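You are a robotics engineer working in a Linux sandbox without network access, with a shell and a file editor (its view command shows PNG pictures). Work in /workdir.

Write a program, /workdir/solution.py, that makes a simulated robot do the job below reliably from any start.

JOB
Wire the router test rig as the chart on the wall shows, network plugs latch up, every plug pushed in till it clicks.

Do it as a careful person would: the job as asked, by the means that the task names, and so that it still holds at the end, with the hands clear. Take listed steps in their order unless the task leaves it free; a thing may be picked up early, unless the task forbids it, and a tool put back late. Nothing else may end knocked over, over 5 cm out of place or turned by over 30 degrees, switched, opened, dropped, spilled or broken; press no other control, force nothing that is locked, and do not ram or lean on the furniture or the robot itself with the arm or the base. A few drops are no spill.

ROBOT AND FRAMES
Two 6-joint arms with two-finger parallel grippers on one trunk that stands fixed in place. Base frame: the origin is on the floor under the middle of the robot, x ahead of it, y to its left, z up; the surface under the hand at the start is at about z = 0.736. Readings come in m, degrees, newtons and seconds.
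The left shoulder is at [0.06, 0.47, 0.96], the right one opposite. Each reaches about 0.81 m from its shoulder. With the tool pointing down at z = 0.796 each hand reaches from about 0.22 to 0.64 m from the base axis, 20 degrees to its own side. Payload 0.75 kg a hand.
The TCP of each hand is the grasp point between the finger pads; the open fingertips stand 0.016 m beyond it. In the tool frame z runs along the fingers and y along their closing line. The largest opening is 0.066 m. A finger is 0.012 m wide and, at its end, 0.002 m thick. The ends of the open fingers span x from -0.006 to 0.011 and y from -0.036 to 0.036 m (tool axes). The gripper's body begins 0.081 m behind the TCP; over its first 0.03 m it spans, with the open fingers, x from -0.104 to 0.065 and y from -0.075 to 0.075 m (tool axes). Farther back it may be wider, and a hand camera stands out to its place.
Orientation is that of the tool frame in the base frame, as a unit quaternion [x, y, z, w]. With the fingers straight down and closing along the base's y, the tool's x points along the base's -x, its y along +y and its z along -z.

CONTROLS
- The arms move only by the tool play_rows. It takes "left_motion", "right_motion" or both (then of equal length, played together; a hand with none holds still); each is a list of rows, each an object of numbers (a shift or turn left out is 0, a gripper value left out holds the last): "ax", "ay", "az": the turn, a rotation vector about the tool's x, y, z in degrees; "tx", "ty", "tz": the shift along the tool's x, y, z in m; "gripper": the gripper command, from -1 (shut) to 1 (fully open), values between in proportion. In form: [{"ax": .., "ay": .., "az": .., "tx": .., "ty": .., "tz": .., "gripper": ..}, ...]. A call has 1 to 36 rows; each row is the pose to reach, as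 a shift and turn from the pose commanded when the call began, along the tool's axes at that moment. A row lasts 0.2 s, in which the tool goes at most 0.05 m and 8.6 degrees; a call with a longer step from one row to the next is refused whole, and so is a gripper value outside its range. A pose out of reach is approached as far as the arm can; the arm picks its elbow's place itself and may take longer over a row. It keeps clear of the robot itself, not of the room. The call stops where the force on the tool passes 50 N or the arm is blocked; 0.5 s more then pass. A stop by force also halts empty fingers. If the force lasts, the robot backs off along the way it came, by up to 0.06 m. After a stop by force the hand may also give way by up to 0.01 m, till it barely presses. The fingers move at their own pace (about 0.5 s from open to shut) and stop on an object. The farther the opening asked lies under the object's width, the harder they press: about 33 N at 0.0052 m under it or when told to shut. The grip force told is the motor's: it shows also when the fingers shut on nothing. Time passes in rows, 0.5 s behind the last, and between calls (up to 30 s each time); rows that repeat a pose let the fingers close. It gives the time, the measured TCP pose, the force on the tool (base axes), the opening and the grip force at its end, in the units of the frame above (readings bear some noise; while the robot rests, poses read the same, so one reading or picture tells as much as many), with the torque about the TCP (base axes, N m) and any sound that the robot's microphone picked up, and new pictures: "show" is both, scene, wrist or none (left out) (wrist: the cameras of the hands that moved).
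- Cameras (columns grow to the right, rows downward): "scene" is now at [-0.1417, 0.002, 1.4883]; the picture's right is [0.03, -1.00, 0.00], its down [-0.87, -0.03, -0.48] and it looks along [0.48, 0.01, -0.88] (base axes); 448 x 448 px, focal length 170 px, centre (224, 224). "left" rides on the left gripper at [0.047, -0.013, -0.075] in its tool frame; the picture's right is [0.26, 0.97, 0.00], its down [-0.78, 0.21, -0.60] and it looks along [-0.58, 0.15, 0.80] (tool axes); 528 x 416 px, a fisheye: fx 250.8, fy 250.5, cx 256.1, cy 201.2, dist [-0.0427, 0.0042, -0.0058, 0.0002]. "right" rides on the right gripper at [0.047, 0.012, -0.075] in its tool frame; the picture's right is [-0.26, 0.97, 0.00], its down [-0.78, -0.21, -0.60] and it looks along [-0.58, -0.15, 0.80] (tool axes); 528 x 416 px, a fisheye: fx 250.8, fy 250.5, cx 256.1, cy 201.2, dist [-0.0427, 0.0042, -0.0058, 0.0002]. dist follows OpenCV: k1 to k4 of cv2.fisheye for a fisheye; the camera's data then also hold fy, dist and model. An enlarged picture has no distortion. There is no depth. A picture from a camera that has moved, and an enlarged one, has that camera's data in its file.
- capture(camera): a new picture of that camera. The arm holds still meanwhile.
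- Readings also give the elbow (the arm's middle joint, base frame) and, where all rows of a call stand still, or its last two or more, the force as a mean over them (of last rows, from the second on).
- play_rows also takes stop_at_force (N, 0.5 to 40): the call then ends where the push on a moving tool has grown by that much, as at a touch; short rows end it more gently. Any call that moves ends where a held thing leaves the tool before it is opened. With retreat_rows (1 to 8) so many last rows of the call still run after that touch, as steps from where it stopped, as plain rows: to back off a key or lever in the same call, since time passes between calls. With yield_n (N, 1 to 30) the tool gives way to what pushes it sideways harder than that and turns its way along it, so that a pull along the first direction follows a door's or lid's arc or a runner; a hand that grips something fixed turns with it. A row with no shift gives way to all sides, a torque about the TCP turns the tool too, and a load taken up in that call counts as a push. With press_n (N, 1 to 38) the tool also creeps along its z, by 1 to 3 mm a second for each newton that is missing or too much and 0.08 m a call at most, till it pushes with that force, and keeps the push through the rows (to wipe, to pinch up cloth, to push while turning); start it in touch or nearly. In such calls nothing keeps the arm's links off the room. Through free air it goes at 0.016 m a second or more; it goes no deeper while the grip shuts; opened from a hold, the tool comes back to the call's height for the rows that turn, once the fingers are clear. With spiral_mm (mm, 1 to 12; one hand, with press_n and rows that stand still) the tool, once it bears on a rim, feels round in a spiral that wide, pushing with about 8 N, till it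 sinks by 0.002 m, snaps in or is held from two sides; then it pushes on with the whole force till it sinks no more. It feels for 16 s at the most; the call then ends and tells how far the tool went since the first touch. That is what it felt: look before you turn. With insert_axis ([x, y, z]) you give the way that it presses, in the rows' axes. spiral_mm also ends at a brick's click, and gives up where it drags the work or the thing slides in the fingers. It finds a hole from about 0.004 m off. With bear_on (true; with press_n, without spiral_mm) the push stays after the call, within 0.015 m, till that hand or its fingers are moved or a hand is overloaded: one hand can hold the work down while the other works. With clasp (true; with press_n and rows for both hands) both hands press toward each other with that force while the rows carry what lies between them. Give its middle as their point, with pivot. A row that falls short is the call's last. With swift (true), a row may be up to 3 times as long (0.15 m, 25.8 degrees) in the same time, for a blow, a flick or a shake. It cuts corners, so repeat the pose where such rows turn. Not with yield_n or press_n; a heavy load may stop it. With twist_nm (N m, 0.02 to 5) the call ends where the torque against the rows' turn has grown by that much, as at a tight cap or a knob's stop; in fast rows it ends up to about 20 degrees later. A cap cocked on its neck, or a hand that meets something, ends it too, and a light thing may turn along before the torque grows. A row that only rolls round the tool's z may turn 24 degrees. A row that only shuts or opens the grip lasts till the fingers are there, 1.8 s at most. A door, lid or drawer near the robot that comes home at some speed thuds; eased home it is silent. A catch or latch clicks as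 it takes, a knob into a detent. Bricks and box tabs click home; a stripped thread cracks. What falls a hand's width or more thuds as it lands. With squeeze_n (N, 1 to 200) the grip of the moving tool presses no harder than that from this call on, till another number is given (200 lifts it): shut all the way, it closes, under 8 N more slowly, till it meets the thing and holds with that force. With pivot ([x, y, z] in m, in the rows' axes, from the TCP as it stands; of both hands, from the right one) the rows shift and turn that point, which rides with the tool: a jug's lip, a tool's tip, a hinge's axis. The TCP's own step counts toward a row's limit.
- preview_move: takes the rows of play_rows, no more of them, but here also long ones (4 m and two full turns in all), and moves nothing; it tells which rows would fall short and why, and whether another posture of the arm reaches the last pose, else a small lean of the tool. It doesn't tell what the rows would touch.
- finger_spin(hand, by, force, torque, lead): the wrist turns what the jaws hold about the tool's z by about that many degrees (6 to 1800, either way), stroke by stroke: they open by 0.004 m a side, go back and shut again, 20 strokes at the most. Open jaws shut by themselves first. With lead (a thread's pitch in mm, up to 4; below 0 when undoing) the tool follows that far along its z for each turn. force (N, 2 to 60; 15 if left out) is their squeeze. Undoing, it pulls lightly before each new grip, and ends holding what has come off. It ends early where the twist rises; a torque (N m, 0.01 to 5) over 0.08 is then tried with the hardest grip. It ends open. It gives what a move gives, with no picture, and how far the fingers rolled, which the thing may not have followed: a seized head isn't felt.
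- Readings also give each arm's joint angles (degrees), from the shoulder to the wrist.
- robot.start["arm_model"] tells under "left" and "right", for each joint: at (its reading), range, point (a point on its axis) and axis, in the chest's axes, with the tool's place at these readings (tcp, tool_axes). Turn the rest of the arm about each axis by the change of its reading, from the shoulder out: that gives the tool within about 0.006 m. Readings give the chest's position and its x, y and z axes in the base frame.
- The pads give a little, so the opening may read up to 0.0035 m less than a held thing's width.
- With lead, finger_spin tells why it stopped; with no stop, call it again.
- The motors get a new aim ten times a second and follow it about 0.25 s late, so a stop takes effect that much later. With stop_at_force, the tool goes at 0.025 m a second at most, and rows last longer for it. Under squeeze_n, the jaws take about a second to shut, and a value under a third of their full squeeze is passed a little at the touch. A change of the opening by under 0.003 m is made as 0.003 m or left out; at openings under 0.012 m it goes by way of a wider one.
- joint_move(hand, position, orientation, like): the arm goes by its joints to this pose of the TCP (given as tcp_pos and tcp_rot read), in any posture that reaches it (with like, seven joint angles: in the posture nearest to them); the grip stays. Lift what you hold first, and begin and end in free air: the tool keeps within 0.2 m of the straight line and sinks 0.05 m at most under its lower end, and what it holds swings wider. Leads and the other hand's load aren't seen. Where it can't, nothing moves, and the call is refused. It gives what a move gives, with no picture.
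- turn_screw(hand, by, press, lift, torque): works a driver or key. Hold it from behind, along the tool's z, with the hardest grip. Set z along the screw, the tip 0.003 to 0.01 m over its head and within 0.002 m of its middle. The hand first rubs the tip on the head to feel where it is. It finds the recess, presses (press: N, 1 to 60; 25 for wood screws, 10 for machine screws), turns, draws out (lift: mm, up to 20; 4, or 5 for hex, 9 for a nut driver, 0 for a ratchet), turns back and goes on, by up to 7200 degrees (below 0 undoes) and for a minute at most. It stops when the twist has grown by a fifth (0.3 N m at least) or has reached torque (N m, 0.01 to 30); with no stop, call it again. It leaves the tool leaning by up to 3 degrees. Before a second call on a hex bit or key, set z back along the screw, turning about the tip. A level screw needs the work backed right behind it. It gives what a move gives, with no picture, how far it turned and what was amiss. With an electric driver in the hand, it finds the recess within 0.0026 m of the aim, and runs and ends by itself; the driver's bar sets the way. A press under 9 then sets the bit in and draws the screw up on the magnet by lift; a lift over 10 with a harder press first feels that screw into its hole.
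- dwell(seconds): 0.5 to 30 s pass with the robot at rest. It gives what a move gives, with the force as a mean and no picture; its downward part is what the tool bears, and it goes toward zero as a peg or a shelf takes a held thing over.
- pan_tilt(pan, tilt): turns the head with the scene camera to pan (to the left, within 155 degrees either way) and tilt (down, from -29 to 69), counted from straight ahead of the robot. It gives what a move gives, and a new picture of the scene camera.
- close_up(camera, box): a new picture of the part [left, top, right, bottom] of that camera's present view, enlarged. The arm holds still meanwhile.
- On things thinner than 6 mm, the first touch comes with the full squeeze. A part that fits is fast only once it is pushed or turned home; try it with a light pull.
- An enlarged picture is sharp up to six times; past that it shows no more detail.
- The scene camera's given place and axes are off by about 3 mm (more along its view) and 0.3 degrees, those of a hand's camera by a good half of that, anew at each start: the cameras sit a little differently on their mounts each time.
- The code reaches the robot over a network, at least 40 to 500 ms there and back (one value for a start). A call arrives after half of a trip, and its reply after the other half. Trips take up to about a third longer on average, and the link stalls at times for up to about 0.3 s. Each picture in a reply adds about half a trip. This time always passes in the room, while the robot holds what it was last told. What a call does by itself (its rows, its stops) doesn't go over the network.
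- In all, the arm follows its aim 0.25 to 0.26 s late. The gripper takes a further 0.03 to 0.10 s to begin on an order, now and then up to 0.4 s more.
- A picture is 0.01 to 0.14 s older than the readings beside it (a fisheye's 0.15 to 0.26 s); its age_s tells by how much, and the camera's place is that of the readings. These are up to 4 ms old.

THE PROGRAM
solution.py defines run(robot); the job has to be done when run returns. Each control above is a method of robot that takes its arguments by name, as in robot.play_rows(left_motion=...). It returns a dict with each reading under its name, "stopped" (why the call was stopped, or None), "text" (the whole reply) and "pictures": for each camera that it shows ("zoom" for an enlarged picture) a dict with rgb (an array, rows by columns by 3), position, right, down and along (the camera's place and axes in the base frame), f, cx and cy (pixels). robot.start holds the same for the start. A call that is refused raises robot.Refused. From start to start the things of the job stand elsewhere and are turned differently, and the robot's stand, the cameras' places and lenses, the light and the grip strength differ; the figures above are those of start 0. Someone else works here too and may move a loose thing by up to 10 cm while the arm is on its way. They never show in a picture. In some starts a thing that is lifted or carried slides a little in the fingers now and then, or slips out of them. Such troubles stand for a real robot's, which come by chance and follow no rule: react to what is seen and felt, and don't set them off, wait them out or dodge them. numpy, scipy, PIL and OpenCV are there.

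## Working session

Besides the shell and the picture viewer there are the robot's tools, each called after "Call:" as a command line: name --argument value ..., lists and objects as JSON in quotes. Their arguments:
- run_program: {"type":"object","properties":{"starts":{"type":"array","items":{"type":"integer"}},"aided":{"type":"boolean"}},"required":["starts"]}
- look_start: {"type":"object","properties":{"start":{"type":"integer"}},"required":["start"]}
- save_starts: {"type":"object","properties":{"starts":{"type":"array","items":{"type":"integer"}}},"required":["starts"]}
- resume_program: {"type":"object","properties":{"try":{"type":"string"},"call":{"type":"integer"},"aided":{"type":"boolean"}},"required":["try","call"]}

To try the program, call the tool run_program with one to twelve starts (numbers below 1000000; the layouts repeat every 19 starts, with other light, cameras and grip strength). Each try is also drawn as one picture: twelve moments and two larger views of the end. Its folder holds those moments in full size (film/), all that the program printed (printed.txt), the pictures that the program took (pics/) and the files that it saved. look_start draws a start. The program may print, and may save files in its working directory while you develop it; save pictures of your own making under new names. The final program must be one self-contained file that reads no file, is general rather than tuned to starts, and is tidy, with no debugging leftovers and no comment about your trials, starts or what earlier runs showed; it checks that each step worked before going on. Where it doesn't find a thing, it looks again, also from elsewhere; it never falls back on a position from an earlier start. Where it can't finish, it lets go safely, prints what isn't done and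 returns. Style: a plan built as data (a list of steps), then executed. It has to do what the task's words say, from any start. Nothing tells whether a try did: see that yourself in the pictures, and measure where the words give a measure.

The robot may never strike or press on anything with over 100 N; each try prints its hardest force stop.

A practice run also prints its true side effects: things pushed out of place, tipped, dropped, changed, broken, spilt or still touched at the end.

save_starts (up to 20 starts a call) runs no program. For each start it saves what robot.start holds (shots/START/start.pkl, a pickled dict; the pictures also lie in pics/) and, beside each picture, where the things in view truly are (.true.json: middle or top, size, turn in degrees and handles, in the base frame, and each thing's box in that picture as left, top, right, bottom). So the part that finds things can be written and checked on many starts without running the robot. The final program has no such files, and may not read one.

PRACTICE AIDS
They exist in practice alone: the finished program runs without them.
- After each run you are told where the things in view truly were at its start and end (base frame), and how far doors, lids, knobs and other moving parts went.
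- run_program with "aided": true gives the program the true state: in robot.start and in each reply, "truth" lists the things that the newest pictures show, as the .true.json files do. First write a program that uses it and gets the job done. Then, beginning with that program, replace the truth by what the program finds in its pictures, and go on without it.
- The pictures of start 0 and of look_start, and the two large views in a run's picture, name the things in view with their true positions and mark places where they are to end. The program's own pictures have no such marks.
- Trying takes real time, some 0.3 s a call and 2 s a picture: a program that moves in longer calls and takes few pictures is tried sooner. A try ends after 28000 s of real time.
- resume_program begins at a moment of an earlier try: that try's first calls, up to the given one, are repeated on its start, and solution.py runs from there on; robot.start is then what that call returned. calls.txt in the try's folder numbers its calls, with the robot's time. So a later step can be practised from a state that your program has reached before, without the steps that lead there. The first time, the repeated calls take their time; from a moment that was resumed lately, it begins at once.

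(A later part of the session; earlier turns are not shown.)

```bash
cd /workdir && cat src/a_base.py src/e_hand.py
```

```text
"""Wires the router test rig as the chart on the wall shows.

The head camera reads the chart and finds the rig and the leads. Each plug is then taken from
the bench and led into its socket under the eye of the hand's own camera. Places are kept in
the rig's frame: x into the devices, y to the left along their fronts, z up from the bench.
"""
import itertools
from contextlib import suppress
from dataclasses import dataclass, replace

import cv2
import numpy as np
from scipy import ndimage
from scipy.optimize import least_squares
from scipy.spatial import KDTree
from scipy.spatial.transform import Rotation

MM = 0.001
X, Y, Z = np.eye(3)


# ---------------------------------------------------------------- geometry

def unit(v):
    return v / np.linalg.norm(v, axis=-1, keepdims=True)


def turn(rotvec):
    return Rotation.from_rotvec(rotvec).as_matrix()


def rotvec(matrix):
    return Rotation.from_matrix(matrix).as_rotvec()


def heading(yaw):
    return np.array([np.cos(yaw), np.sin(yaw), 0.0])


def wrap(angle):
    return (angle + np.pi) % (2 * np.pi) - np.pi


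@dataclass
class Pose:
    """A rigid frame: its axes are the columns of R, its origin is p."""
    R: np.ndarray
    p: np.ndarray

    def __matmul__(self, other):
        return Pose(self.R @ other.R, self.R @ other.p + self.p)

    def __call__(self, points):
        return np.asarray(points) @ self.R.T + self.p

    def inverse(self):
        return Pose(self.R.T, -self.R.T @ self.p)

    def local(self, points):
        return (np.asarray(points) - self.p) @ self.R

    def shifted(self, shift):
        return Pose(self.R, self.p + shift)

    def nudged(self, six):
        """This frame shifted by six[:3] and turned about its origin by six[3:]."""
        return Pose(turn(six[3:]) @ self.R, self.p + six[:3])


class View:
    """A picture with its camera. Pixel centres lie at whole numbers."""

    def __init__(self, picture, pose=None):
        self.picture = picture
        self.rgb = np.asarray(picture["rgb"], np.float32)
        self.focal = np.array([picture["f"], picture.get("fy", picture["f"])])
        self.centre = np.array([picture["cx"], picture["cy"]]) - 0.5
        self.dist = picture.get("dist") if picture.get("model") == "fisheye" else None
        axes = np.column_stack([picture["right"], picture["down"], picture["along"]])
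        self.pose = pose or Pose(Rotation.from_matrix(axes).as_matrix(), np.array(picture["position"]))

    def seen_from(self, pose):
        return View(self.picture, pose)

    def pixels(self, local):
        """Where points given in the camera's own axes show."""
        if self.dist is None:
            return local[..., :2] / np.maximum(local[..., 2:], 1e-6) * self.focal + self.centre
        radius = np.maximum(np.linalg.norm(local[..., :2], axis=-1, keepdims=True), 1e-9)
        angle = np.minimum(np.arctan2(radius, local[..., 2:]), 1.4)
        return local[..., :2] / radius * self._bend(angle) * self.focal + self.centre

    def _bend(self, angle):
        return angle * (1 + sum(k * angle ** (2 * i + 2) for i, k in enumerate(self.dist)))

    def project(self, points):
        return self.pixels(self.pose.local(points))

    def scale_at(self, point):
        """Pixels for each metre at this point."""
        return self.focal[0] / np.linalg.norm(self.pose.p - point)

    def rays(self, pixels):
        flat = (np.asarray(pixels, float) - self.centre) / self.focal
        if self.dist is None:
            return unit(np.concatenate([flat, np.ones_like(flat[..., :1])], -1)) @ self.pose.R.T
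        bent = np.maximum(np.linalg.norm(flat, axis=-1, keepdims=True), 1e-9)
        angles = np.linspace(0, 1.4, 400)
        angle = np.interp(bent, self._bend(angles), angles)
        return np.concatenate([flat / bent * np.sin(angle), np.cos(angle)], -1) @ self.pose.R.T

    def on_plane(self, pixels, normal, offset):
        rays = self.rays(pixels)
        return self.pose.p + rays * ((offset - self.pose.p @ normal) / (rays @ normal))[..., None]

    def shows(self, pixels, margin=1):
        height, width = self.rgb.shape[:2]
        inside = ((pixels >= margin) & (pixels <= [width - 1 - margin, height - 1 - margin])).all(-1)
        if self.dist is not None:
            inside &= np.linalg.norm(pixels - self.centre, axis=-1) < self.focal[0] - margin
        return inside

    def sample(self, points, image=None):
        """Colours at a grid of points, and which of these are in the picture."""
        pixels = self.project(points).astype(np.float32)
        image = self.rgb if image is None else image
        colours = cv2.remap(image, pixels[..., 0], pixels[..., 1], cv2.INTER_LINEAR,
                            borderMode=cv2.BORDER_REPLICATE)
        return colours, self.shows(pixels)


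def grid(centre, across, down, size, step):
    """A flat grid of points round centre, size = (width, height)."""
    columns, rows = (np.arange(-round(s / 2 / step), round(s / 2 / step) + 1) * step for s in size)
    return np.asarray(centre) + columns[None, :, None] * across + rows[:, None, None] * down


def mosaic(views, points):
    """Colours at a grid of points, each from the view that has it nearest its middle."""
    colours = np.zeros(points.shape, np.float32)
    best = np.full(points.shape[:2], np.inf)
    for view in views:
        sampled, inside = view.sample(points)
        off = np.abs(view.project(points) - np.array(view.rgb.shape[1::-1]) / 2).max(-1)
        better = inside & (off < best)
        colours[better], best[better] = sampled[better], off[better]
    return colours, np.isfinite(best)


def blur(image, sigma):
    return cv2.GaussianBlur(image, (0, 0), sigma)


def log_grey(rgb):
    return np.log(rgb.mean(-1) + 12)


def peak(scores):
    """The highest score and its place (column, row) from the middle, to a fraction of a cell."""
    row, column = np.unravel_index(np.argmax(scores), scores.shape)
    if not (0 < row < scores.shape[0] - 1 and 0 < column < scores.shape[1] - 1):
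        return -1.0, np.zeros(2)
    place = np.array([column, row], float) - (np.array(scores.shape[::-1]) - 1) / 2
    for k, (a, b, c) in enumerate((scores[row, column - 1:column + 2], scores[row - 1:row + 2, column])):
        place[k] += 0.5 * (a - c) / min(a - 2 * b + c, -1e-9)
    return float(scores[row, column]), place


# ---------------------------------------------------------------- moving a hand

FULL_OPENING = 66 * MM


def tool_axes(yaw, tilt, roll=0.0):
    """The fingers point down and by tilt toward the heading yaw."""
    return turn(yaw * Z) @ turn(roll * X) @ turn((np.pi - tilt) * Y)


def between(a, b, share):
    return Pose(turn(share * rotvec(b.R @ a.R.T)) @ a.R, a.p + share * (b.p - a.p))


class Trouble(Exception):
    """A step didn't go as planned."""


class Link:
    """The robot with its latest readings and all that it has heard."""

    def __init__(self, robot):
        self.robot, self.readings, self.sounds = robot, robot.start, ""

    def call(self, control, **arguments):
        try:
            reply = getattr(self.robot, control)(**arguments)
        except self.robot.Refused as refusal:
            raise Trouble(f"the robot refused: {refusal}") from refusal
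        if "clock" in reply:
            self.readings = reply
            self.sounds += str(reply.get("heard") or "")
        return reply


class Hand:
    """Moves one hand to true poses in the rig's frame, allowing for its joints' sag and friction."""

    def __init__(self, link, name, calibration):
        self.link, self.name, self.calibration = link, name, calibration
        self.chain, self.side = calibration.chains[name], 1 if name == "left" else -1
        self.aim, self.bias, self.trust = self.q, np.zeros(6), np.zeros(6)
        self.eye = None
        self.rest = Pose(tool_axes(0, 0), np.array([0.22, 0.48 * self.side, 1.1]))
        self.ease = self.chain.solve(Pose(tool_axes(0, 0.3), np.array([0.35, 0.25 * self.side, 0.87])), self.q)

    def reading(self, key):
        return np.array(self.link.readings[f"{self.name}_{key}"])

    @property
    def read_pose(self):
        return Pose(Rotation.from_quat(self.reading("tcp_rot")).as_matrix(), self.reading("tcp_pos"))

    @property
    def q(self):
        coarse = np.radians(self.reading("joint angles"))[JOINTS]
        fine = self.chain.solve(self.read_pose, coarse) if abs(coarse[4]) > 0.1 else None
        return coarse if fine is None else fine

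    @property
    def pose(self):
        return self.calibration.true_pose(self.name, self.q, self.read_pose)

    @property
    def gap(self):
        return float(self.reading("finger_gap"))

    def joints_for(self, pose, near):
        """The joints' readings at which the tool truly has this pose, or None."""
        errors = self.calibration.joint_errors(self.name, near)
        true = self.chain.solve(self.calibration.rig @ pose, near + errors)
        return None if true is None else true - self.calibration.joint_errors(self.name, true - errors)

    def lead(self, q, way):
        """How far the motors' aim has to be ahead of joints that move this way."""
        weight = self.chain.weights(q[None])[0]
        sag = np.array([0, 0.71 - 0.245 * weight[1], -0.45, -0.18, -0.1, 0.05])
        friction = np.array([0.27, 0.25 + 0.055 * weight[1], 0.3, 0, 0, 0])
        return np.radians(sag + friction * way) + self.bias

    def strain(self, poses):
        """How near these poses, taken in turn, bring the arm to its limits: 0 is at ease, over 1 is too far."""
        q, worst, wrist = self.ease, 0.0, self.chain.tool.local(self.chain.points[4])
        if any(np.linalg.norm(self.calibration.rig(pose(wrist)) - self.chain.points[1]) > 0.62 for pose in poses):
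            return np.inf
        for pose in poses:
            start = self.calibration.true_pose(self.name, q, self.chain.forward(q))
            count = int(np.linalg.norm(rotvec(pose.R @ start.R.T)) / 0.7) + 1
            for share in np.arange(1, count + 1) / count:
                q = self.joints_for(between(start, pose, share), q)
                if q is None:
                    return np.inf
                points = self.chain.spread(q[None])[3][0]
                spare = min((q - self.chain.limits[:, 0]).min(), (self.chain.limits[:, 1] - q).min())
                worst = max(worst, (np.linalg.norm(points[4] - points[1]) - 0.54) / 0.04,
                            (0.45 - q[4]) / 0.25, (0.25 - spare) / 0.17)
        return worst

    def play(self, aims, opening=None, **options):
        """Plays rows of motor aims."""
        for first in range(0, len(aims), 36):
            start, rows = self.chain.forward(self.aim), []
            for aim in aims[first:first + 36]:
                step = start.inverse() @ self.chain.forward(aim)
                row = dict(zip(("tx", "ty", "tz", "ax", "ay", "az"), np.r_[step.p, np.degrees(rotvec(step.R))].tolist()))
                rows.append(row if opening is None else {**row, "gripper": 2 * opening / FULL_OPENING - 1})
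            reply = self.link.call("play_rows", **{f"{self.name}_motion": rows}, **options)
            self.aim = aim
            if reply["stopped"] or "press_n" in options:
                self.bias, self.trust = np.zeros(6), np.zeros(6)
                self.aim = self.q + self.lead(self.q, 0)
                break
        return reply

    def follow(self, path, free=True, **options):
        """Leads the joints along a path of readings. In free air the lead is learnt on the way."""
        start = self.q
        moves = np.diff([start, *path], axis=0)
        ways = np.sign(moves) * (np.abs(moves) * len(path) > 0.0005)
        aims = [q + self.lead(q, way) for q, way in zip(path, ways)]
        easing = np.linspace(self.aim, aims[0], int(np.abs(aims[0] - self.aim)[:3].max() / 0.04) + 2)[1:-1]
        reply = self.play([*easing, *aims, aims[-1]], **options)
        dev_follow(self, start, path, ways)  # DEV
        if free and not reply["stopped"]:
            slid, stuck = (self.q - start) * ways[-1] > 0.001, (path[-1] - self.q) * ways[-1] > 0.002
            slid[3:] = True
            self.trust = self.trust / (1 + np.abs(self.q - start).max() / 0.1)
            self.bias += (slid | stuck) * (path[-1] - self.q) / (1.2 + self.trust)
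            self.trust = np.minimum(self.trust + slid, 2.0)
        return reply

    def go(self, *poses, step=30 * MM, **options):
        """Goes in straight lines through these poses."""
        start, path = self.pose, [self.q]
        for pose in poses:
            count = int(np.ceil(max(np.linalg.norm(pose.p - start.p) / step,
                                    np.linalg.norm(rotvec(pose.R @ start.R.T)) / 0.09, 1e-9)))
            for share in np.arange(1, count + 1) / count:
                path.append(self.joints_for(between(start, pose, share), path[-1]))
                if path[-1] is None:
                    raise Trouble(f"the {self.name} hand can't reach there")
            start = pose
        stopped = self.follow(path[1:], **options)["stopped"]
        if stopped:
            raise Trouble(f"the {self.name} hand was stopped: {stopped}")

    def settle(self, pose, within):
        """Corrects the tool's place till it is this near the pose."""
        for _ in range(3):
            if np.linalg.norm(self.pose.p - pose.p) > within:
                self.go(pose)

    def grip(self, opening):
        return self.play([self.aim] * 4, opening)

    def swing_to_rest(self):
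        """Goes by the joints to the place of rest, out of the head camera's view."""
        self.link.call("joint_move", hand=self.name, position=self.rest.p.tolist(),
                       orientation=Rotation.from_matrix(self.rest.R).as_quat().tolist())
        self.aim, self.bias, self.trust = self.chain.solve(self.rest, self.q), np.zeros(6), np.zeros(6)

    def look(self):
        """A picture of the hand's camera, placed in the rig's frame."""
        picture = self.link.call("capture", camera=self.name)["pictures"][self.name]
        view = self.calibration.true_view(self.name, self.q, picture)
        self.eye = view.seen_from(self.pose.inverse() @ view.pose)
        return view

    def look_closely(self, at, half_width):
        """An enlarged picture round a point."""
        view = self.eye.seen_from(self.pose @ self.eye.pose)
        half = int(np.clip(half_width / np.linalg.norm(view.pose.p - at) * view.focal[0], 45, 150))
        middle = np.clip(view.project(at), half, np.array(view.rgb.shape[1::-1]) - half).astype(int)
        box = [*(middle - half).tolist(), *(middle + half).tolist()]
        picture = self.link.call("close_up", camera=self.name, box=box)["pictures"]["zoom"]
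        return self.calibration.true_view(self.name, self.q, picture)
```

```bash
cd /workdir && cat src/j_work.py
```

```text
# ---------------------------------------------------------------- looking from close by

SLIPS = (  # ever wider searches for a plug in the fingers: swivels and skews in degrees, slide
    ((-4, 0, 4), (-3, 0, 3), 2.4 * MM), (range(-12, 13, 4), range(-16, 17, 4), 6 * MM), (range(-36, 25, 6), (-12, 0, 12), 10 * MM))


def behind_near_finger(hand):
    """Tells which points the finger on the camera's side hides."""
    tool, gap = hand.pose, hand.gap

    def hidden(points):
        local = tool.local(points)
        return (-hand.side * local[:, 1] > gap / 2 - 2 * MM) & (local[:, 0] < 12 * MM) | inside_devices(points)

    return hidden


def inside_devices(points):
    return within_devices(points, 0.5 * MM)


def sight_mouth(view, socket, side):
    """Where an empty socket's mouth shows in a hand's view, judged by the part that no finger hides; or None."""
    step, reach = 0.15 * MM, 4 * MM
    size, centre = np.array([10, 10]) * MM, socket.centre
    if socket.kind == "network":
        size, centre = np.array([10, 13]) * MM, centre + side * 3.8 * MM * Y
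    template = blur(drawn_front(grid(centre, -Y, -Z, size, step), step), 1.2)
    score, place = match(log_grey(view.sample(grid(centre, -Y, -Z, size + 2 * reach, step))[0]), template)
    print(f"      socket {score:.2f} {-step * place * 1000}")  # DEV
    return socket.centre - step * np.array([0, *place]) if score > 0.62 else None


def sight_seat(view, socket):
    """The pose of the plug that sits in a socket or droops from its mouth, or None."""
    shape, doubt = SHAPES[socket.kind], np.array([6 * MM, 2.4 * MM, 0.3 * MM, 0.02, 0.02, 0.02])
    pose, share = find_plug(view, shape, [seated_pose(socket).shifted(-3.6 * MM * X)], [6 * MM, 2.4 * MM, 0, 0, 0, 0], doubt, inside_devices)
    if share < 0.7:
        drooping = [Pose(turn(np.radians(droop) * -Y), socket.centre) @ IDENTITY.shifted(3.5 * MM * X) for droop in range(-6, 25, 6)]
        other, better = find_plug(view, shape, drooping, [2.4 * MM, 3.6 * MM, 0, 0, 0, 0.14], doubt * [0.4, 1, 2, 1, 2, 5], inside_devices)
        pose, share = (other, better) if better > max(0.55, share + 0.15) else (pose, share)
    dev("seat", None, view, pose, share, socket)  # DEV
    return pose if share > 0.47 and pose.p[0] > 0 and np.abs(pose.p - socket.centre)[1:].max() < 4 * MM else None


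def restless_poses(shape, seen, eye):
    """Poses that a camera at eye could take for the pose seen: perched, hanging, rolled, askew or back to front."""
    middle = seen(-shape.grip * X)
    for yaw, pitch, roll in itertools.product((0, -0.28, 0.28, np.pi), np.radians([-20, -10, 0, 10, 20, 30, 42]),
                                              (0, -0.35, 0.35, np.pi / 2) if shape.latch else (0,)):
        axes = turn((yaw_of(seen) + yaw) * Z) @ turn(pitch * Y) @ turn(roll * X)
        pose = Pose(axes, middle + shape.grip * axes[:, 0])
        lowest = min(pose(vertices)[:, 2].min() for _, vertices in shape.parts)
        for raised in np.array([0, 6, 14]) * MM:
            yield pose.shifted((raised - lowest) * (eye - middle) / (eye - middle)[2])


def sight_loose(view, shape, expected, eye):
    """The pose of a loose plug near the expected one, and the share of its outline that fits."""
    spans = [7 * MM, 7 * MM, 0, 0, 0, 0.14]
    doubt = np.array([10 * MM, 10 * MM, 1.5 * MM, 0.01 + 0.2 * shape.latch, 0.06, 0.2])
    pose, share = find_plug(view, shape, [expected], spans, doubt)
    if share < 0.85:
        other, better = find_plug(view, shape, list(restless_poses(shape, expected, eye)), spans, doubt)
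        if better > share + 0.1:
            return other, better
    return pose, share


def sight_held(view, shape, expected, tool, hidden):
    """The pose of the plug in the fingers, which may have slid or swivelled there, and the share that fits."""
    doubt = np.array([2 * MM, MM, MM, 0.03 + 0.05 * shape.latch, 0.05, 0.03])
    across = tool.R[:, 1] @ expected.R
    sliding, (pose, share) = np.r_[np.where(np.abs(across) < 0.7, 1, 0.17), np.zeros(3)], (expected, 0.0)
    for swivels, skews, slide in SLIPS:
        if share < 0.8:
            guesses = [expected @ about_grip(shape, np.r_[0, 0, 0, swivel * across + skew * np.cross(X, across)])
                       for swivel, skew in np.radians(list(itertools.product(swivels, skews)))]
            found = find_plug(view, shape, guesses, slide * sliding, doubt + slide * sliding, hidden)
            pose, share = found if found[1] > share + 0.08 else (pose, share)
    return pose, share


def shows_latch(view, pose):
    """Whether a network plug at this pose shows its pale latch on top."""
    spots = pose(MM * np.array([[[-17.5, 0, 6.6], [-27, 0, 6.1], [-17.5, 4.3, 6.1], [-17.5, -4.3, 6.1]]]))
    colours = view.sample(spots, blur(view.rgb, 1.5))[0][0] + 4
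    hues = colours / colours.sum(1, keepdims=True)
    print(f"      latch {np.linalg.norm(hues[0] - np.median(hues[1:], 0)):.2f}")  # DEV
    return np.linalg.norm(hues[0] - np.median(hues[1:], 0)) > 0.06


# ---------------------------------------------------------------- handling one plug

PUSHES = {  # force in N, width of the feeling spiral in mm, upward slope against the arm's give
    "power": ((12, 3, 0.27), (19, 5, 0.27), (25, 5, 0.27)),
    "network": ((16, 3, 0.27), (21, 5, 0.27), (26, 5, 0.27)),
    "by the neck": ((20, 3, 0.1), (28, 6, 0.1), (36, 6, 0.1))}
TURN_OVERS = np.radians([50, -50, -50, 50, 50, 50])
CARRYING_HEIGHTS = (45 * MM, 68 * MM, TRAVEL_HEIGHT)
SIGHTING_GAP = 18 * MM
IN_MOUTH = 4 * MM
TOUCH = 3.5 * MM


class Handling:
    """One hand at work on one step. `held` is the plug's pose in the tool's frame."""

    def __init__(self, step, planner):
        self.step, self.planner = step, planner
        self.hold, self.hand, self.shape = step.hold, step.hold.hand, step.plug.shape
        self.held = self.mouth = None
        self.by_neck, self.clicked, self.pressed = self.hold.grip == self.shape.neck, False, 0

    @property
    def pose(self):
        return self.hand.pose @ self.held

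    def tool_for(self, pose):
        return pose @ self.held.inverse()

    def check_grip(self):
        least = 4 * MM if self.by_neck else self.shape.width - 3.2 * MM
        if not least < self.hand.gap < self.shape.width + (1.3 if self.shape.latch else 0.3) * MM:
            raise Trouble(f"the fingers stand {self.hand.gap / MM:.1f} mm apart, so they don't hold the plug")

    def spot(self):
        """Finds the plug from close above. Where it lies much otherwise than was thought, the plan has to be made anew."""
        plug = self.step.plug
        view = self.hand.look_closely(plug.pose(-0.02 * X), 0.04)
        pose, share = sight_loose(view, self.shape, plug.pose, self.planner.bench.eye)
        dev("spot", self.hand, view, pose, share)  # DEV
        if share < 0.5:
            plug.misses += 1
            raise Trouble("the plug isn't where it was seen")
        moved = np.linalg.norm(pose(-self.shape.grip * X) - plug.pinch) > 9 * MM or pose.R[:, 0] @ plug.pose.R[:, 0] < 0.97
        plug.pose, plug.looks = pose, plug.looks + 1
        if moved and plug.looks < 3:
            self.step.action = "look"
            raise Trouble("the plug lies otherwise than it seemed")
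        return pose

    def gauge(self):
        """Measures how the plug sits in the fingers; gives the view."""
        self.check_grip()
        view = self.hand.look_closely(self.pose(-0.012 * X), 0.03)
        pose, share = sight_held(view, self.shape, self.pose, self.hand.pose, behind_near_finger(self.hand))
        dev("gauge", self.hand, view, pose, share)  # DEV
        if share < 0.5:
            raise Trouble("the plug can't be made out in the fingers")
        self.held = self.hand.pose.inverse() @ pose
        return view

    def hover(self, tool, opening):
        self.hand.go(above(tool), tool.shifted(HOVER * Z), opening=opening)
        self.hand.settle(tool.shifted(HOVER * Z), 4 * MM)

    def come_down(self, tool, touch):
        """Lowers the open fingers to this pose, and by touch more so that they bear on the bench; shuts them."""
        hand, ready = self.hand, tool.shifted(HOVER / 2 * Z)
        hand.go(ready, opening=self.hold.opening)
        hand.settle(ready, 1.6 * MM)
        hand.go(tool.shifted(-touch * Z), step=4 * MM, free=False)
        print(f"      low {(hand.pose.p - tool.p) * 1000} force {hand.reading('wrist_force')}")  # DEV
        if hand.pose.p[2] > tool.p[2] + 3.5 * MM:
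            raise Trouble("the fingers came down on something")
        hand.grip(0)
        print(f"      shut {(hand.pose.p - tool.p) * 1000} gap {hand.gap * 1000:.1f}")  # DEV

    def square_to(self, pose):
        """The tool's pose for taking a plug from the bench, rolled like the plug as far as there is room."""
        hold, tool = self.hold, self.hold.tool(pose)
        axis = lying(pose(-hold.grip * X), pose.R[:, 0])
        lean = np.clip(wrap(4 * roll_of(pose)) / 4, -0.45, 0.45) * self.shape.latch
        for share in (1.0, 0.5) if abs(lean) > 0.05 and axis.p[2] < 13 * MM else ():
            rolled = on_bench(axis.nudged(np.r_[0, 0, 0, share * lean * axis.R[:, 0]]) @ axis.inverse() @ tool, hold.opening)
            if self.planner.has_room(rolled, hold.opening) and self.hand.strain([rolled]) < 1.15:
                return rolled
        return tool

    def take_from_bench(self):
        hand, hold = self.hand, self.hold
        self.hover(hold.tool(self.step.plug.pose), max(hold.opening, min(32 * MM, hold.opening + 8 * MM)))
        pose = self.spot()
        tool = self.square_to(pose)
        self.come_down(tool, TOUCH * (self.step.plug.pinch[2] < DEEP_BITE + 2 * MM))
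        grip = hold.grip + (tool.p - hand.pose.p) @ heading(yaw_of(pose))
        level = Pose(turn((roll_of(pose) - wrap(4 * roll_of(pose)) / 4) * X), max(self.shape.height / 2, self.step.plug.pinch[2]) * Z)
        self.held = replace(hold, grip=grip, skew=0.0).tool(level).inverse() @ level
        self.check_grip()
        if hold.back_out:
            hand.go(hand.pose.shifted(3 * MM * Z - 25 * MM * heading(yaw_of(self.pose))), step=8 * MM)
        hand.go(hand.pose.shifted(25 * MM * Z - 6 * MM * X), step=8 * MM)
        view = self.gauge()
        if self.shape.latch and (abs(roll_of(self.pose)) > 1 or not shows_latch(view, self.pose)):
            self.step.action = "turn over"
            raise Trouble("the plug isn't latch up")

    def take_in_socket(self):
        hand, socket = self.hand, self.step.socket
        self.hover(self.hold.carrying(seated_pose(socket)), 30 * MM)
        self.mouth = socket.centre
        pose = sight_seat(hand.look_closely(socket.centre - 15 * MM * X, 0.035), socket)
        if pose is None:
            raise Trouble("the plug isn't in the socket")
        self.come_down(self.hold.tool(pose), 0.0)
        self.held = hand.pose.inverse() @ pose
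        self.check_grip()
        hand.go(self.tool_for(IDENTITY.shifted(pose.p)), free=False)

    def tug(self):
        hand, pull, tool = self.hand, self.step.pull, self.hold.tool(self.step.place)
        self.hover(tool, self.hold.opening)
        self.come_down(tool, TOUCH)
        if not 0.5 * MM < hand.gap < 6.5 * MM:
            raise Trouble("the fingers don't hold the cable")
        hand.go(tool.shifted(8 * MM * Z), tool.shifted(pull + 8 * MM * Z), tool.shifted(pull + 2 * MM * Z), step=8 * MM)

    def carry(self, pose):
        """Takes the plug to this pose, no higher than need be, so that its cable stirs little."""
        start, end = self.hand.pose, self.tool_for(pose)
        for height in CARRYING_HEIGHTS:
            path = [above(start, height), above(end, height), end]
            tools = [between(a, b, share) for a, b in zip([start, *path], path[:2]) for share in np.linspace(0, 1, 12)]
            crossing = self.planner.clutter.from_raised([tool([16 * MM * Z, self.held.p]) for tool in tools]).min() < 26 * MM
            if (height > 60 * MM or not crossing) and all(clearance(tool(gripper_points(self.shape.width))) > 10 * MM for tool in tools[12:]):
                break
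        self.hand.go(*path, step=15 * MM)

    def back_off(self):
        """Draws the plug straight out of the mouth."""
        for _ in range(3):
            if self.mouth is not None and self.pose.p[0] > -9 * MM:
                with suppress(Trouble):
                    self.hand.go(self.hand.pose.shifted(-(self.pose.p[0] + 15 * MM) * X), step=4 * MM, free=False)

    def insert(self):
        """Leads the plug into its socket and presses it, till it clicks or at least sticks in the mouth."""
        hand, socket = self.hand, self.step.socket
        if abs(self.held.R[1, 0]) > 0.13:
            raise Trouble("the plug sits askew in the fingers")
        self.carry(IDENTITY.shifted(socket.centre - (SIGHTING_GAP + 2 * MM) * X))
        for attempt in range(3):
            if attempt:
                self.back_off()
                self.gauge()
            hand.go(self.tool_for(IDENTITY.shifted(socket.centre - SIGHTING_GAP * X)), step=5 * MM)
            seen = sight_mouth(self.gauge(), socket, hand.side)
            home = self.tool_for(seated_pose(socket))
            print(f"      held {self.held.p * 1000} room {clearance(home(gripper_points(self.shape.width))) * 1000:.1f}")  # DEV
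            if clearance(home(gripper_points(self.shape.width))) < 0.8 * MM or hand.strain([home]) > 1.25:
                raise Trouble("the plug sits badly in the fingers")
            self.mouth = socket.centre if seen is None else seen
            for depth in (-12, -8, -5, -2, 1, 3):
                hand.go(self.tool_for(IDENTITY.shifted(self.mouth + depth * MM * X)), free=depth < 0)
            self.press()
            if self.pose.p[0] > IN_MOUTH:
                return
        raise Trouble("the plug doesn't go in")

    def press(self):
        """Pushes the plug in, gently at first, feeling for the mouth and listening for the click."""
        hand, head = self.hand, self.shape.head
        for push, spiral, slope in PUSHES["by the neck" if self.by_neck else self.step.socket.kind]:
            before = self.pose.p - self.mouth  # DEV
            reply = hand.play([hand.aim] * 5, press_n=push, spiral_mm=spiral,
                              insert_axis=(unit(X + slope * Z) @ hand.pose.R).tolist())
            print(f"      press {before * 1000} -> {(self.pose.p - self.mouth) * 1000} {reply.get('heard')} {str(reply['stopped'])[28:70]}")  # DEV
            self.pressed = max(self.pressed, push)
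            self.clicked = "snap" in str(reply.get("heard")) and self.pose.p[0] > head - 4 * MM
            if self.clicked or not IN_MOUTH < self.pose.p[0] < head + 3 * MM:
                return

    def put_down(self):
        """Lays the plug on an open place, or else where it lay before. One that isn't latch up is tipped over."""
        hand, step = self.hand, self.step
        self.back_off()
        place = self.planner.free_place(step)
        step.place = place or lying(step.plug.pose.p * [1, 1, 0] + BITE * Z - 0.05 * X * bool(step.plug.socket), step.plug.pose.R[:, 0])
        roll = roll_of(self.pose) - wrap(4 * roll_of(self.pose)) / 4
        if step.action == "turn over":
            roll += TURN_OVERS[self.planner.count(step.socket, "turn over") % len(TURN_OVERS)]
        laid = step.place @ Pose(turn(roll * X), np.zeros(3))
        self.carry(laid.shifted(20 * MM * Z))
        tool = self.tool_for(laid)
        lowest = tool(gripper_points(self.shape.width))[:, 2].min()
        hand.go(tool.shifted(max(0.0, -lowest) * Z), step=5 * MM, free=False)

    def let_go(self):
        self.hand.grip(max(self.hand.gap, 5 * MM) + 11 * MM)
        self.held = None

    def give_up(self):
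        """Lays down whatever the hand still holds."""
        if self.held is not None and self.hand.gap > 2 * MM and self.hand.pose.p[2] > 25 * MM:
            with suppress(Trouble):
                self.put_down()
        if self.hand.gap < self.hold.opening - 3 * MM:
            self.let_go()


ROUTINES = {
    "plug in": (Handling.take_from_bench, Handling.insert, Handling.let_go),
    "hand over": (Handling.take_from_bench, Handling.put_down, Handling.let_go),
    "lay aside": (Handling.take_from_bench, Handling.put_down, Handling.let_go),
    "tug": (Handling.tug, Handling.let_go),
    "push home": (Handling.take_in_socket, Handling.press, Handling.let_go),
    "unplug": (Handling.take_in_socket, Handling.put_down, Handling.let_go),
}
```

```bash
cd /workdir && cat src/k_job.py src/z_dev.py
```

```text
# ---------------------------------------------------------------- the job

HEAD_POSES = ((5, 52), (-8, 56), (18, 48))
CALIBRATION_POSES = (  # place in mm, y toward the hand's own side; heading and tilt in degrees
    (-130, 200, 120, -10, 25), (-120, 70, 110, -25, 20), (-130, 80, 90, 25, 35), (-110, 250, 80, -35, 15),
    (-130, 150, 65, 10, 10), (-80, 200, 55, 0, 22), (-70, 120, 55, 0, 25), (-70, 60, 55, 0, 28))
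MOST_MOVES = 36


class Job:
    """What is known of the bench, and the steps of the work."""

    def __init__(self, robot):
        self.link = Link(robot)
        chest = np.array(robot.start["chest position"])
        self.calibration = Calibration({name: Chain(robot.start["arm_model"][name], chest) for name in HANDS}, IDENTITY)
        self.hands = [Hand(self.link, name, self.calibration) for name in HANDS]
        self.scene = self.rig = self.marks = self.bench = self.planner = None
        self.connections, self.sighted, self.plugs, self.leads, self.bonds = [], [], [], [], {}

    def turn_head(self, pan, tilt):
        self.scene = View(self.link.call("pan_tilt", pan=pan, tilt=tilt)["pictures"]["scene"])

    def zoom(self, point, half_width):
        """An enlarged picture of the head camera round a point of the base frame."""
        half = max(38, round(half_width / self.scene.pose.local(point)[2] * self.scene.focal[0]))
        middle = np.clip(self.scene.project(point), half, len(self.scene.rgb) - half).astype(int)
        box = [*(middle - half).tolist(), *(middle + half).tolist()]
        return View(self.link.call("close_up", camera="scene", box=box)["pictures"]["zoom"])

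    def rig_views(self, points, half_width):
        views = [self.zoom(self.rig(point), half_width) for point in points]
        return [view.seen_from(self.rig.inverse() @ view.pose) for view in views]

    def clear_view(self):
        for hand in self.hands:
            hand.swing_to_rest()

    def locate_rig(self):
        for pan, tilt in HEAD_POSES:
            self.turn_head(pan, tilt)
            views = [self.zoom(np.array([0.42, y, 0.75]), 0.19) for y in (0.33, 0.05, -0.23)]
            self.rig = find_rig(views)
            if self.rig:
                self.calibration.first_rig = self.rig
                self.marks = rig_marks([view.seen_from(self.rig.inverse() @ view.pose) for view in views])
                return
        raise Trouble("the rig can't be found")

    def read_chart(self):
        for half_width in (0.22, 0.19, 0.27):
            self.connections = read_chart(self.rig_views([CHART_MIDDLE + y * Y for y in (0.15, -0.15)], half_width)) or []
            if self.connections:
                self.planner = Planner(self.hands, self.connections)
                return
        raise Trouble("the chart can't be read")

    def calibrate(self, hand):
        """Shows the rig to a hand's camera from several sides; the near ones come once the hand's place is known."""
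        miss, shots = np.inf, self.calibration.shots[hand.name]
        for shift in (0, 20, 40):
            for x, y, z, yaw, tilt in CALIBRATION_POSES:
                axes = tool_axes(np.radians(yaw * hand.side), np.radians(tilt))
                poses = (Pose(axes, np.array([x, (y + out) * hand.side, z]) * MM) for out in range(shift, 130, 30))
                pose = next((pose for pose in poses if hand.strain([pose]) < 1.1), None)
                if pose is None or (x > -100 and miss > 0.004):
                    continue
                hand.go(pose)
                view = hand.look()
                rough, _ = fit_view(view, agreeing_sightings(view, self.marks))
                _, sightings = fit_view(view, sight_marks(rough, self.marks, 5 * MM))
                if len(sightings) >= 4:
                    self.calibration.add(hand.name, hand.q, view.picture, sightings)
                    miss = self.calibration.refit()
            print(f"   {hand.name} {len(shots)} shots, miss {miss * 250:.2f}")  # DEV
            if miss <= 0.004 and len(shots) >= 6:
                return
        raise Trouble(f"the {hand.name} camera doesn't make out the rig")

    def calibrate_hands(self):
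        for hand in self.hands:
            self.calibrate(hand)
            self.withdraw(hand)

    def withdraw(self, hand):
        """Takes a hand straight up from its work and on to its place of rest."""
        rest = self.calibration.rig.inverse() @ hand.rest
        for _ in range(3):
            with suppress(Trouble):
                tool = hand.pose
                if np.linalg.norm(tool.p - rest.p) > 0.05:
                    lifted = tool.shifted(max(0.0, 70 * MM - tool.p[2]) * Z - 6 * MM * X * (tool.p[2] > 30 * MM))
                    hand.go(lifted, step=10 * MM)
                    hand.go(above(lifted).shifted(40 * MM * Z), rest.shifted(-30 * MM * Z), step=40 * MM)
                break
        hand.swing_to_rest()

    def survey(self):
        """Looks over the bench with the head camera and sorts the plugs into leads."""
        self.bench = Bench(self.rig_views([[-0.11, y, 0] for y in (0.3, 0.02, -0.26)], 0.175))
        self.leads, sighted = [], []
        for colour in COLOURS:
            count = sum(connection.colour == colour for connection in self.connections)
            seated = [plug for plug in self.plugs if plug.colour == colour and plug.socket]
            missing = 2 * count - len(seated)
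            loose, rivals = self.bench.loose_plugs(colour, missing + 2 * (count > 1), seated) if missing else ([], [])
            plugs = list(dict.fromkeys(seated + [self.recognise(plug) for plug in loose + rivals * (count > 1)]))
            sighted += plugs
            margins = {(*plugs, None)[:2]: np.inf} if plugs else {}
            if plugs and count > 1:
                margins = pair_up(self.bench, plugs, count, self.bonds)
                self.bonds = {frozenset(pair): max(min(margin / 2, 14.0), self.bonds.get(frozenset(pair), 0.0))
                              for pair, margin in margins.items() if None not in pair}
            self.leads += [Lead((plug, mate or guess_mate(self.bench, plug)), margin) for (plug, mate), margin in margins.items()]
        self.plugs, self.sighted = [plug for lead in self.leads for plug in lead.plugs], sighted
        for plug, connection in itertools.product(self.plugs, self.connections):
            for socket in set(connection.sockets) - {other.socket for other in self.plugs}:
                if plug.colour == connection.colour and not plug.socket and self.bench.hangs_in(plug, socket):
                    plug.pose, plug.socket = seated_pose(socket), socket
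        dev_survey(self)  # DEV

    def recognise(self, plug):
        """The plug of the last look that this one is, with what was seen of it from close by; else this one."""
        for known in self.sighted:
            if (known.colour == plug.colour and known.glance and not known.socket and known.glance.R[:, 0] @ plug.pose.R[:, 0] > 0.95
                    and np.linalg.norm(replace(known, pose=known.glance).middle - plug.middle) < 5 * MM):
                if not known.looks:
                    known.pose = known.glance = plug.pose
                known.score = max(plug.score, 0.9 * bool(known.looks)) * 0.75 ** known.misses
                return known
        return plug

    def inspect(self, hand, plug, socket, clicked, pressed=False):
        """Looks at the socket under the hand and notes how the plug sits in it.

        A plug that gave no click counts as home only if it was pressed hard and is seen at its full depth.
        """
        view = hand.look_closely(socket.centre - 15 * MM * X, 0.035)
        pose = sight_seat(view, socket)
        if pose:
            short = plug.shape.head - pose.p[0]
            plug.home = (clicked and short < 3 * MM) or (pressed and short < 1.2 * MM)
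        else:
            plug.home = clicked and sight_mouth(view, socket, hand.side) is None
        plug.socket = socket if pose or plug.home else None
        plug.pose = seated_pose(socket) if plug.home else pose or plug.pose
        if not plug.home:
            print(f"   the plug is {'not fully' if plug.socket else 'not'} in {socket.name}")

    def execute(self, step):
        work, hand = Handling(step, self.planner), step.hold.hand
        try:
            for move in ROUTINES[step.action]:
                move(work)
        except Trouble as trouble:
            print(f"   {trouble}")
            work.give_up()
        self.planner.taken.append(step)
        if step.place and step.action != "tug":
            step.plug.lay(step.place)
        elif work.mouth is not None:
            with suppress(Trouble):
                hand.go(hand.pose.shifted(22 * MM * Z - 5 * MM * X), step=10 * MM)
            self.inspect(hand, step.plug, step.socket, work.clicked, work.pressed >= 25 and step.action == "push home")
        self.withdraw(hand)

    def check_all(self):
        """Looks at each plug in its socket from close by."""
        holds = {plug: self.planner.socket_holds(plug.socket, plug.shape.neck)[0][1] for plug in self.plugs if plug.home}
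        for hand in self.hands:
            for plug in sorted((plug for plug in holds if holds[plug].hand is hand), key=lambda plug: -hand.side * plug.socket.y):
                tool = holds[plug].carrying(plug.pose).shifted(HOVER * Z + 10 * MM * X)
                with suppress(Trouble):
                    hand.go(above(tool), tool, opening=30 * MM)
                    self.inspect(hand, plug, plug.socket, True)
            self.withdraw(hand)

    def all_home(self):
        return sum(plug.home for plug in self.plugs) == 2 * len(self.connections)

    def wire(self):
        """Looks, plans and takes the plan's first step, till all plugs are home."""
        vain_looks = 0
        for _ in range(MOST_MOVES):
            self.survey()
            plan = self.planner.plan(self.bench, self.leads)
            if plan:
                step, vain_looks = plan[0], 0
                print(f"{step.action}: {step.plug.colour} plug, {step.socket.name}, {step.hold.hand.name} hand")
                dev_plan(plan)  # DEV
                pops = self.link.sounds.count("pop") + (step.action == "unplug")
                self.execute(step)
                if self.link.sounds.count("pop") > pops:
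                    self.check_all()
            elif self.all_home():
                self.check_all()
                if self.all_home():
                    return
            elif vain_looks < len(HEAD_POSES):
                vain_looks += 1
                self.turn_head(*HEAD_POSES[vain_looks % len(HEAD_POSES)])
            else:
                raise Trouble("no loose plug can be found and taken")
        raise Trouble("too many moves have failed")

    def report(self):
        home = {plug.socket for plug in self.plugs if plug.home}
        for connection in self.connections:
            print(f"{'Done' if set(connection.sockets) <= home else 'Not done'}: {connection}")
        if not self.connections:
            print("Not done: no lead is plugged in")


def run(robot):
    job = Job(robot)
    plan = [job.clear_view, job.locate_rig, job.read_chart, job.calibrate_hands, job.wire]
    plan.insert(4, lambda: dev_resume(job))  # DEV
    try:
        for stage in plan:
            stage()
    except Trouble as trouble:
        print(f"Stopped: {trouble}")
        for hand in job.hands:
            with suppress(Trouble):
                job.withdraw(hand) if job.rig else hand.swing_to_rest()
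    job.report()

import pickle, sys, time, traceback
from PIL import Image
np.set_printoptions(precision=1, suppress=True, linewidth=200)
def fmt(T): return f'{(T.p*1000).round(1)} {Rotation.from_matrix(T.R).as_euler("ZYX",degrees=True).round(1)}'
LOG = open('log.txt', 'w'); _print = print; DEV = {'n': 0, 'pics': [], 'surveys': [], 'notes': []}
def print(*a):
    s = ' '.join(map(str, a)); _print(f"[{DEV['n']}] {s}", file=LOG, flush=True)
    if s.startswith(('Stopped', 'Not done')) or (s.startswith('   the') or s.startswith('   !')): _print(f"[{DEV['n']}] {s.strip()[:110]}")
_call = Link.call
def _logged(self, control, **k):
    r = _call(self, control, **k); DEV['n'] += 1
    if r.get('heard') and 'press_n' not in k: print('      heard', r['heard'])
    if r.get('stopped') and 'press_n' not in k: print('      stop', r['stopped'])
    return r
Link.call = _logged
def slim(p): return {**{k: v for k, v in p.items() if k not in ('truth', 'rgb')}, 'png': cv2.imencode('.png', np.asarray(p['rgb'], np.uint8))[1]}
def dev(tag, h, v, pose, share, socket=None):
    print(f'      {tag} {fmt(pose.shifted(-seated_pose(socket).p) if socket else pose)} share {share:.2f}', f'gap {h.gap*1000:.1f}' if h else SOCKETS.index(socket))
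    DEV['pics'].append((f"{DEV['n']} {tag} {share:.2f}", socket.kind if socket else DEV['kind'], slim(v.picture), (v.pose.R, v.pose.p), h and (h.name, h.pose.R, h.pose.p), h and h.gap, (pose.R, pose.p)))
def dev_survey(job):
    C = job.calibration; pickle.dump((job.link.robot.start['arm_model'], C.values, C.first_rig.R, C.first_rig.p), open('cal.pkl', 'wb'))
    B = job.bench; im = np.ascontiguousarray(np.clip(B.rgb * 1.2, 0, 255).astype(np.uint8))
    for k, lead in enumerate(job.leads):
        for p in lead.plugs:
            if p:
                a, b = B.cells(p.pose.p), B.cells(p.collar); cv2.arrowedLine(im, tuple(map(int, b)), tuple(map(int, a)), (255, 0, 255), 1, cv2.LINE_AA, tipLength=0.2)
                cv2.putText(im, (f'{"abcdef"[k]}' if p.colour == 'black' else '') + ('' if p.socket else f'{p.score:.2f}'[1:]), (int(a[0]) - 10, int(a[1]) - 4), 0, 0.4, (255, 0, 0), 1)
    cv2.putText(im, f"{DEV['n']} " + ' '.join(f'{l.margin:.0f}' for l in job.leads if l.margin < 1e9), (130, 378), 0, 0.7, (0, 255, 255), 2)
    Image.fromarray(im).save(f"survey_{len(DEV['surveys']):02d}.jpg", quality=88)
    DEV['surveys'].append((DEV['n'], [(slim(v.picture), v.pose.R, v.pose.p) for v in B.views], [(p.colour, p.pose.R, p.pose.p, p.score, p.socket and SOCKETS.index(p.socket)) for p in job.plugs], [([p and job.plugs.index(p) for p in l.plugs], l.margin) for l in job.leads]))
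    print('   survey', [round(l.margin) for l in job.leads if l.margin < 1e9], sum(p is None for l in job.leads for p in l.plugs), 'unseen')
def dev_plan(plan):
    s = plan[0]; DEV['kind'] = kind_of(s.plug.colour); print(f'      at {fmt(s.plug.pose)} tilt {np.degrees(s.hold.tilt):.0f} skew {np.degrees(s.hold.skew):.0f} grip {s.hold.grip*1000:.0f} open {s.hold.opening*1000:.0f}', [(SOCKETS.index(t.socket), t.action[0], round(float(t.cost), 1)) for t in plan], *([fmt(s.place), s.pull * 1000] if s.action == 'tug' else []), 'back out' * s.hold.back_out)
def dev_resume(job):
    for k, home in DEV_SEATED:
        c = next(c.colour for c in job.connections if SOCKETS[k] in c.sockets); job.plugs.append(Plug(c, seated_pose(SOCKETS[k]), 1.0, SOCKETS[k], home))
def dev_follow(h, start, path, ways):
    DEV['notes'].append((DEV['n'], h.name, start, path[-1], h.q, h.aim, h.bias.copy(), ways[-1], len(path)))
_run = run
def run(robot):
    t0 = time.time()
    try: _run(robot)
    except Exception: print('   !', traceback.format_exc()[-100:]); print(traceback.format_exc()); raise
    finally:
        pickle.dump(DEV['notes'], open('notes.pkl', 'wb')); pickle.dump(DEV['pics'], open('pics.pkl', 'wb')); pickle.dump(DEV['surveys'], open('surveys.pkl', 'wb')); _print(f"{len(DEV['surveys']) - 1} moves, {time.time() - t0:.0f} s")
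```

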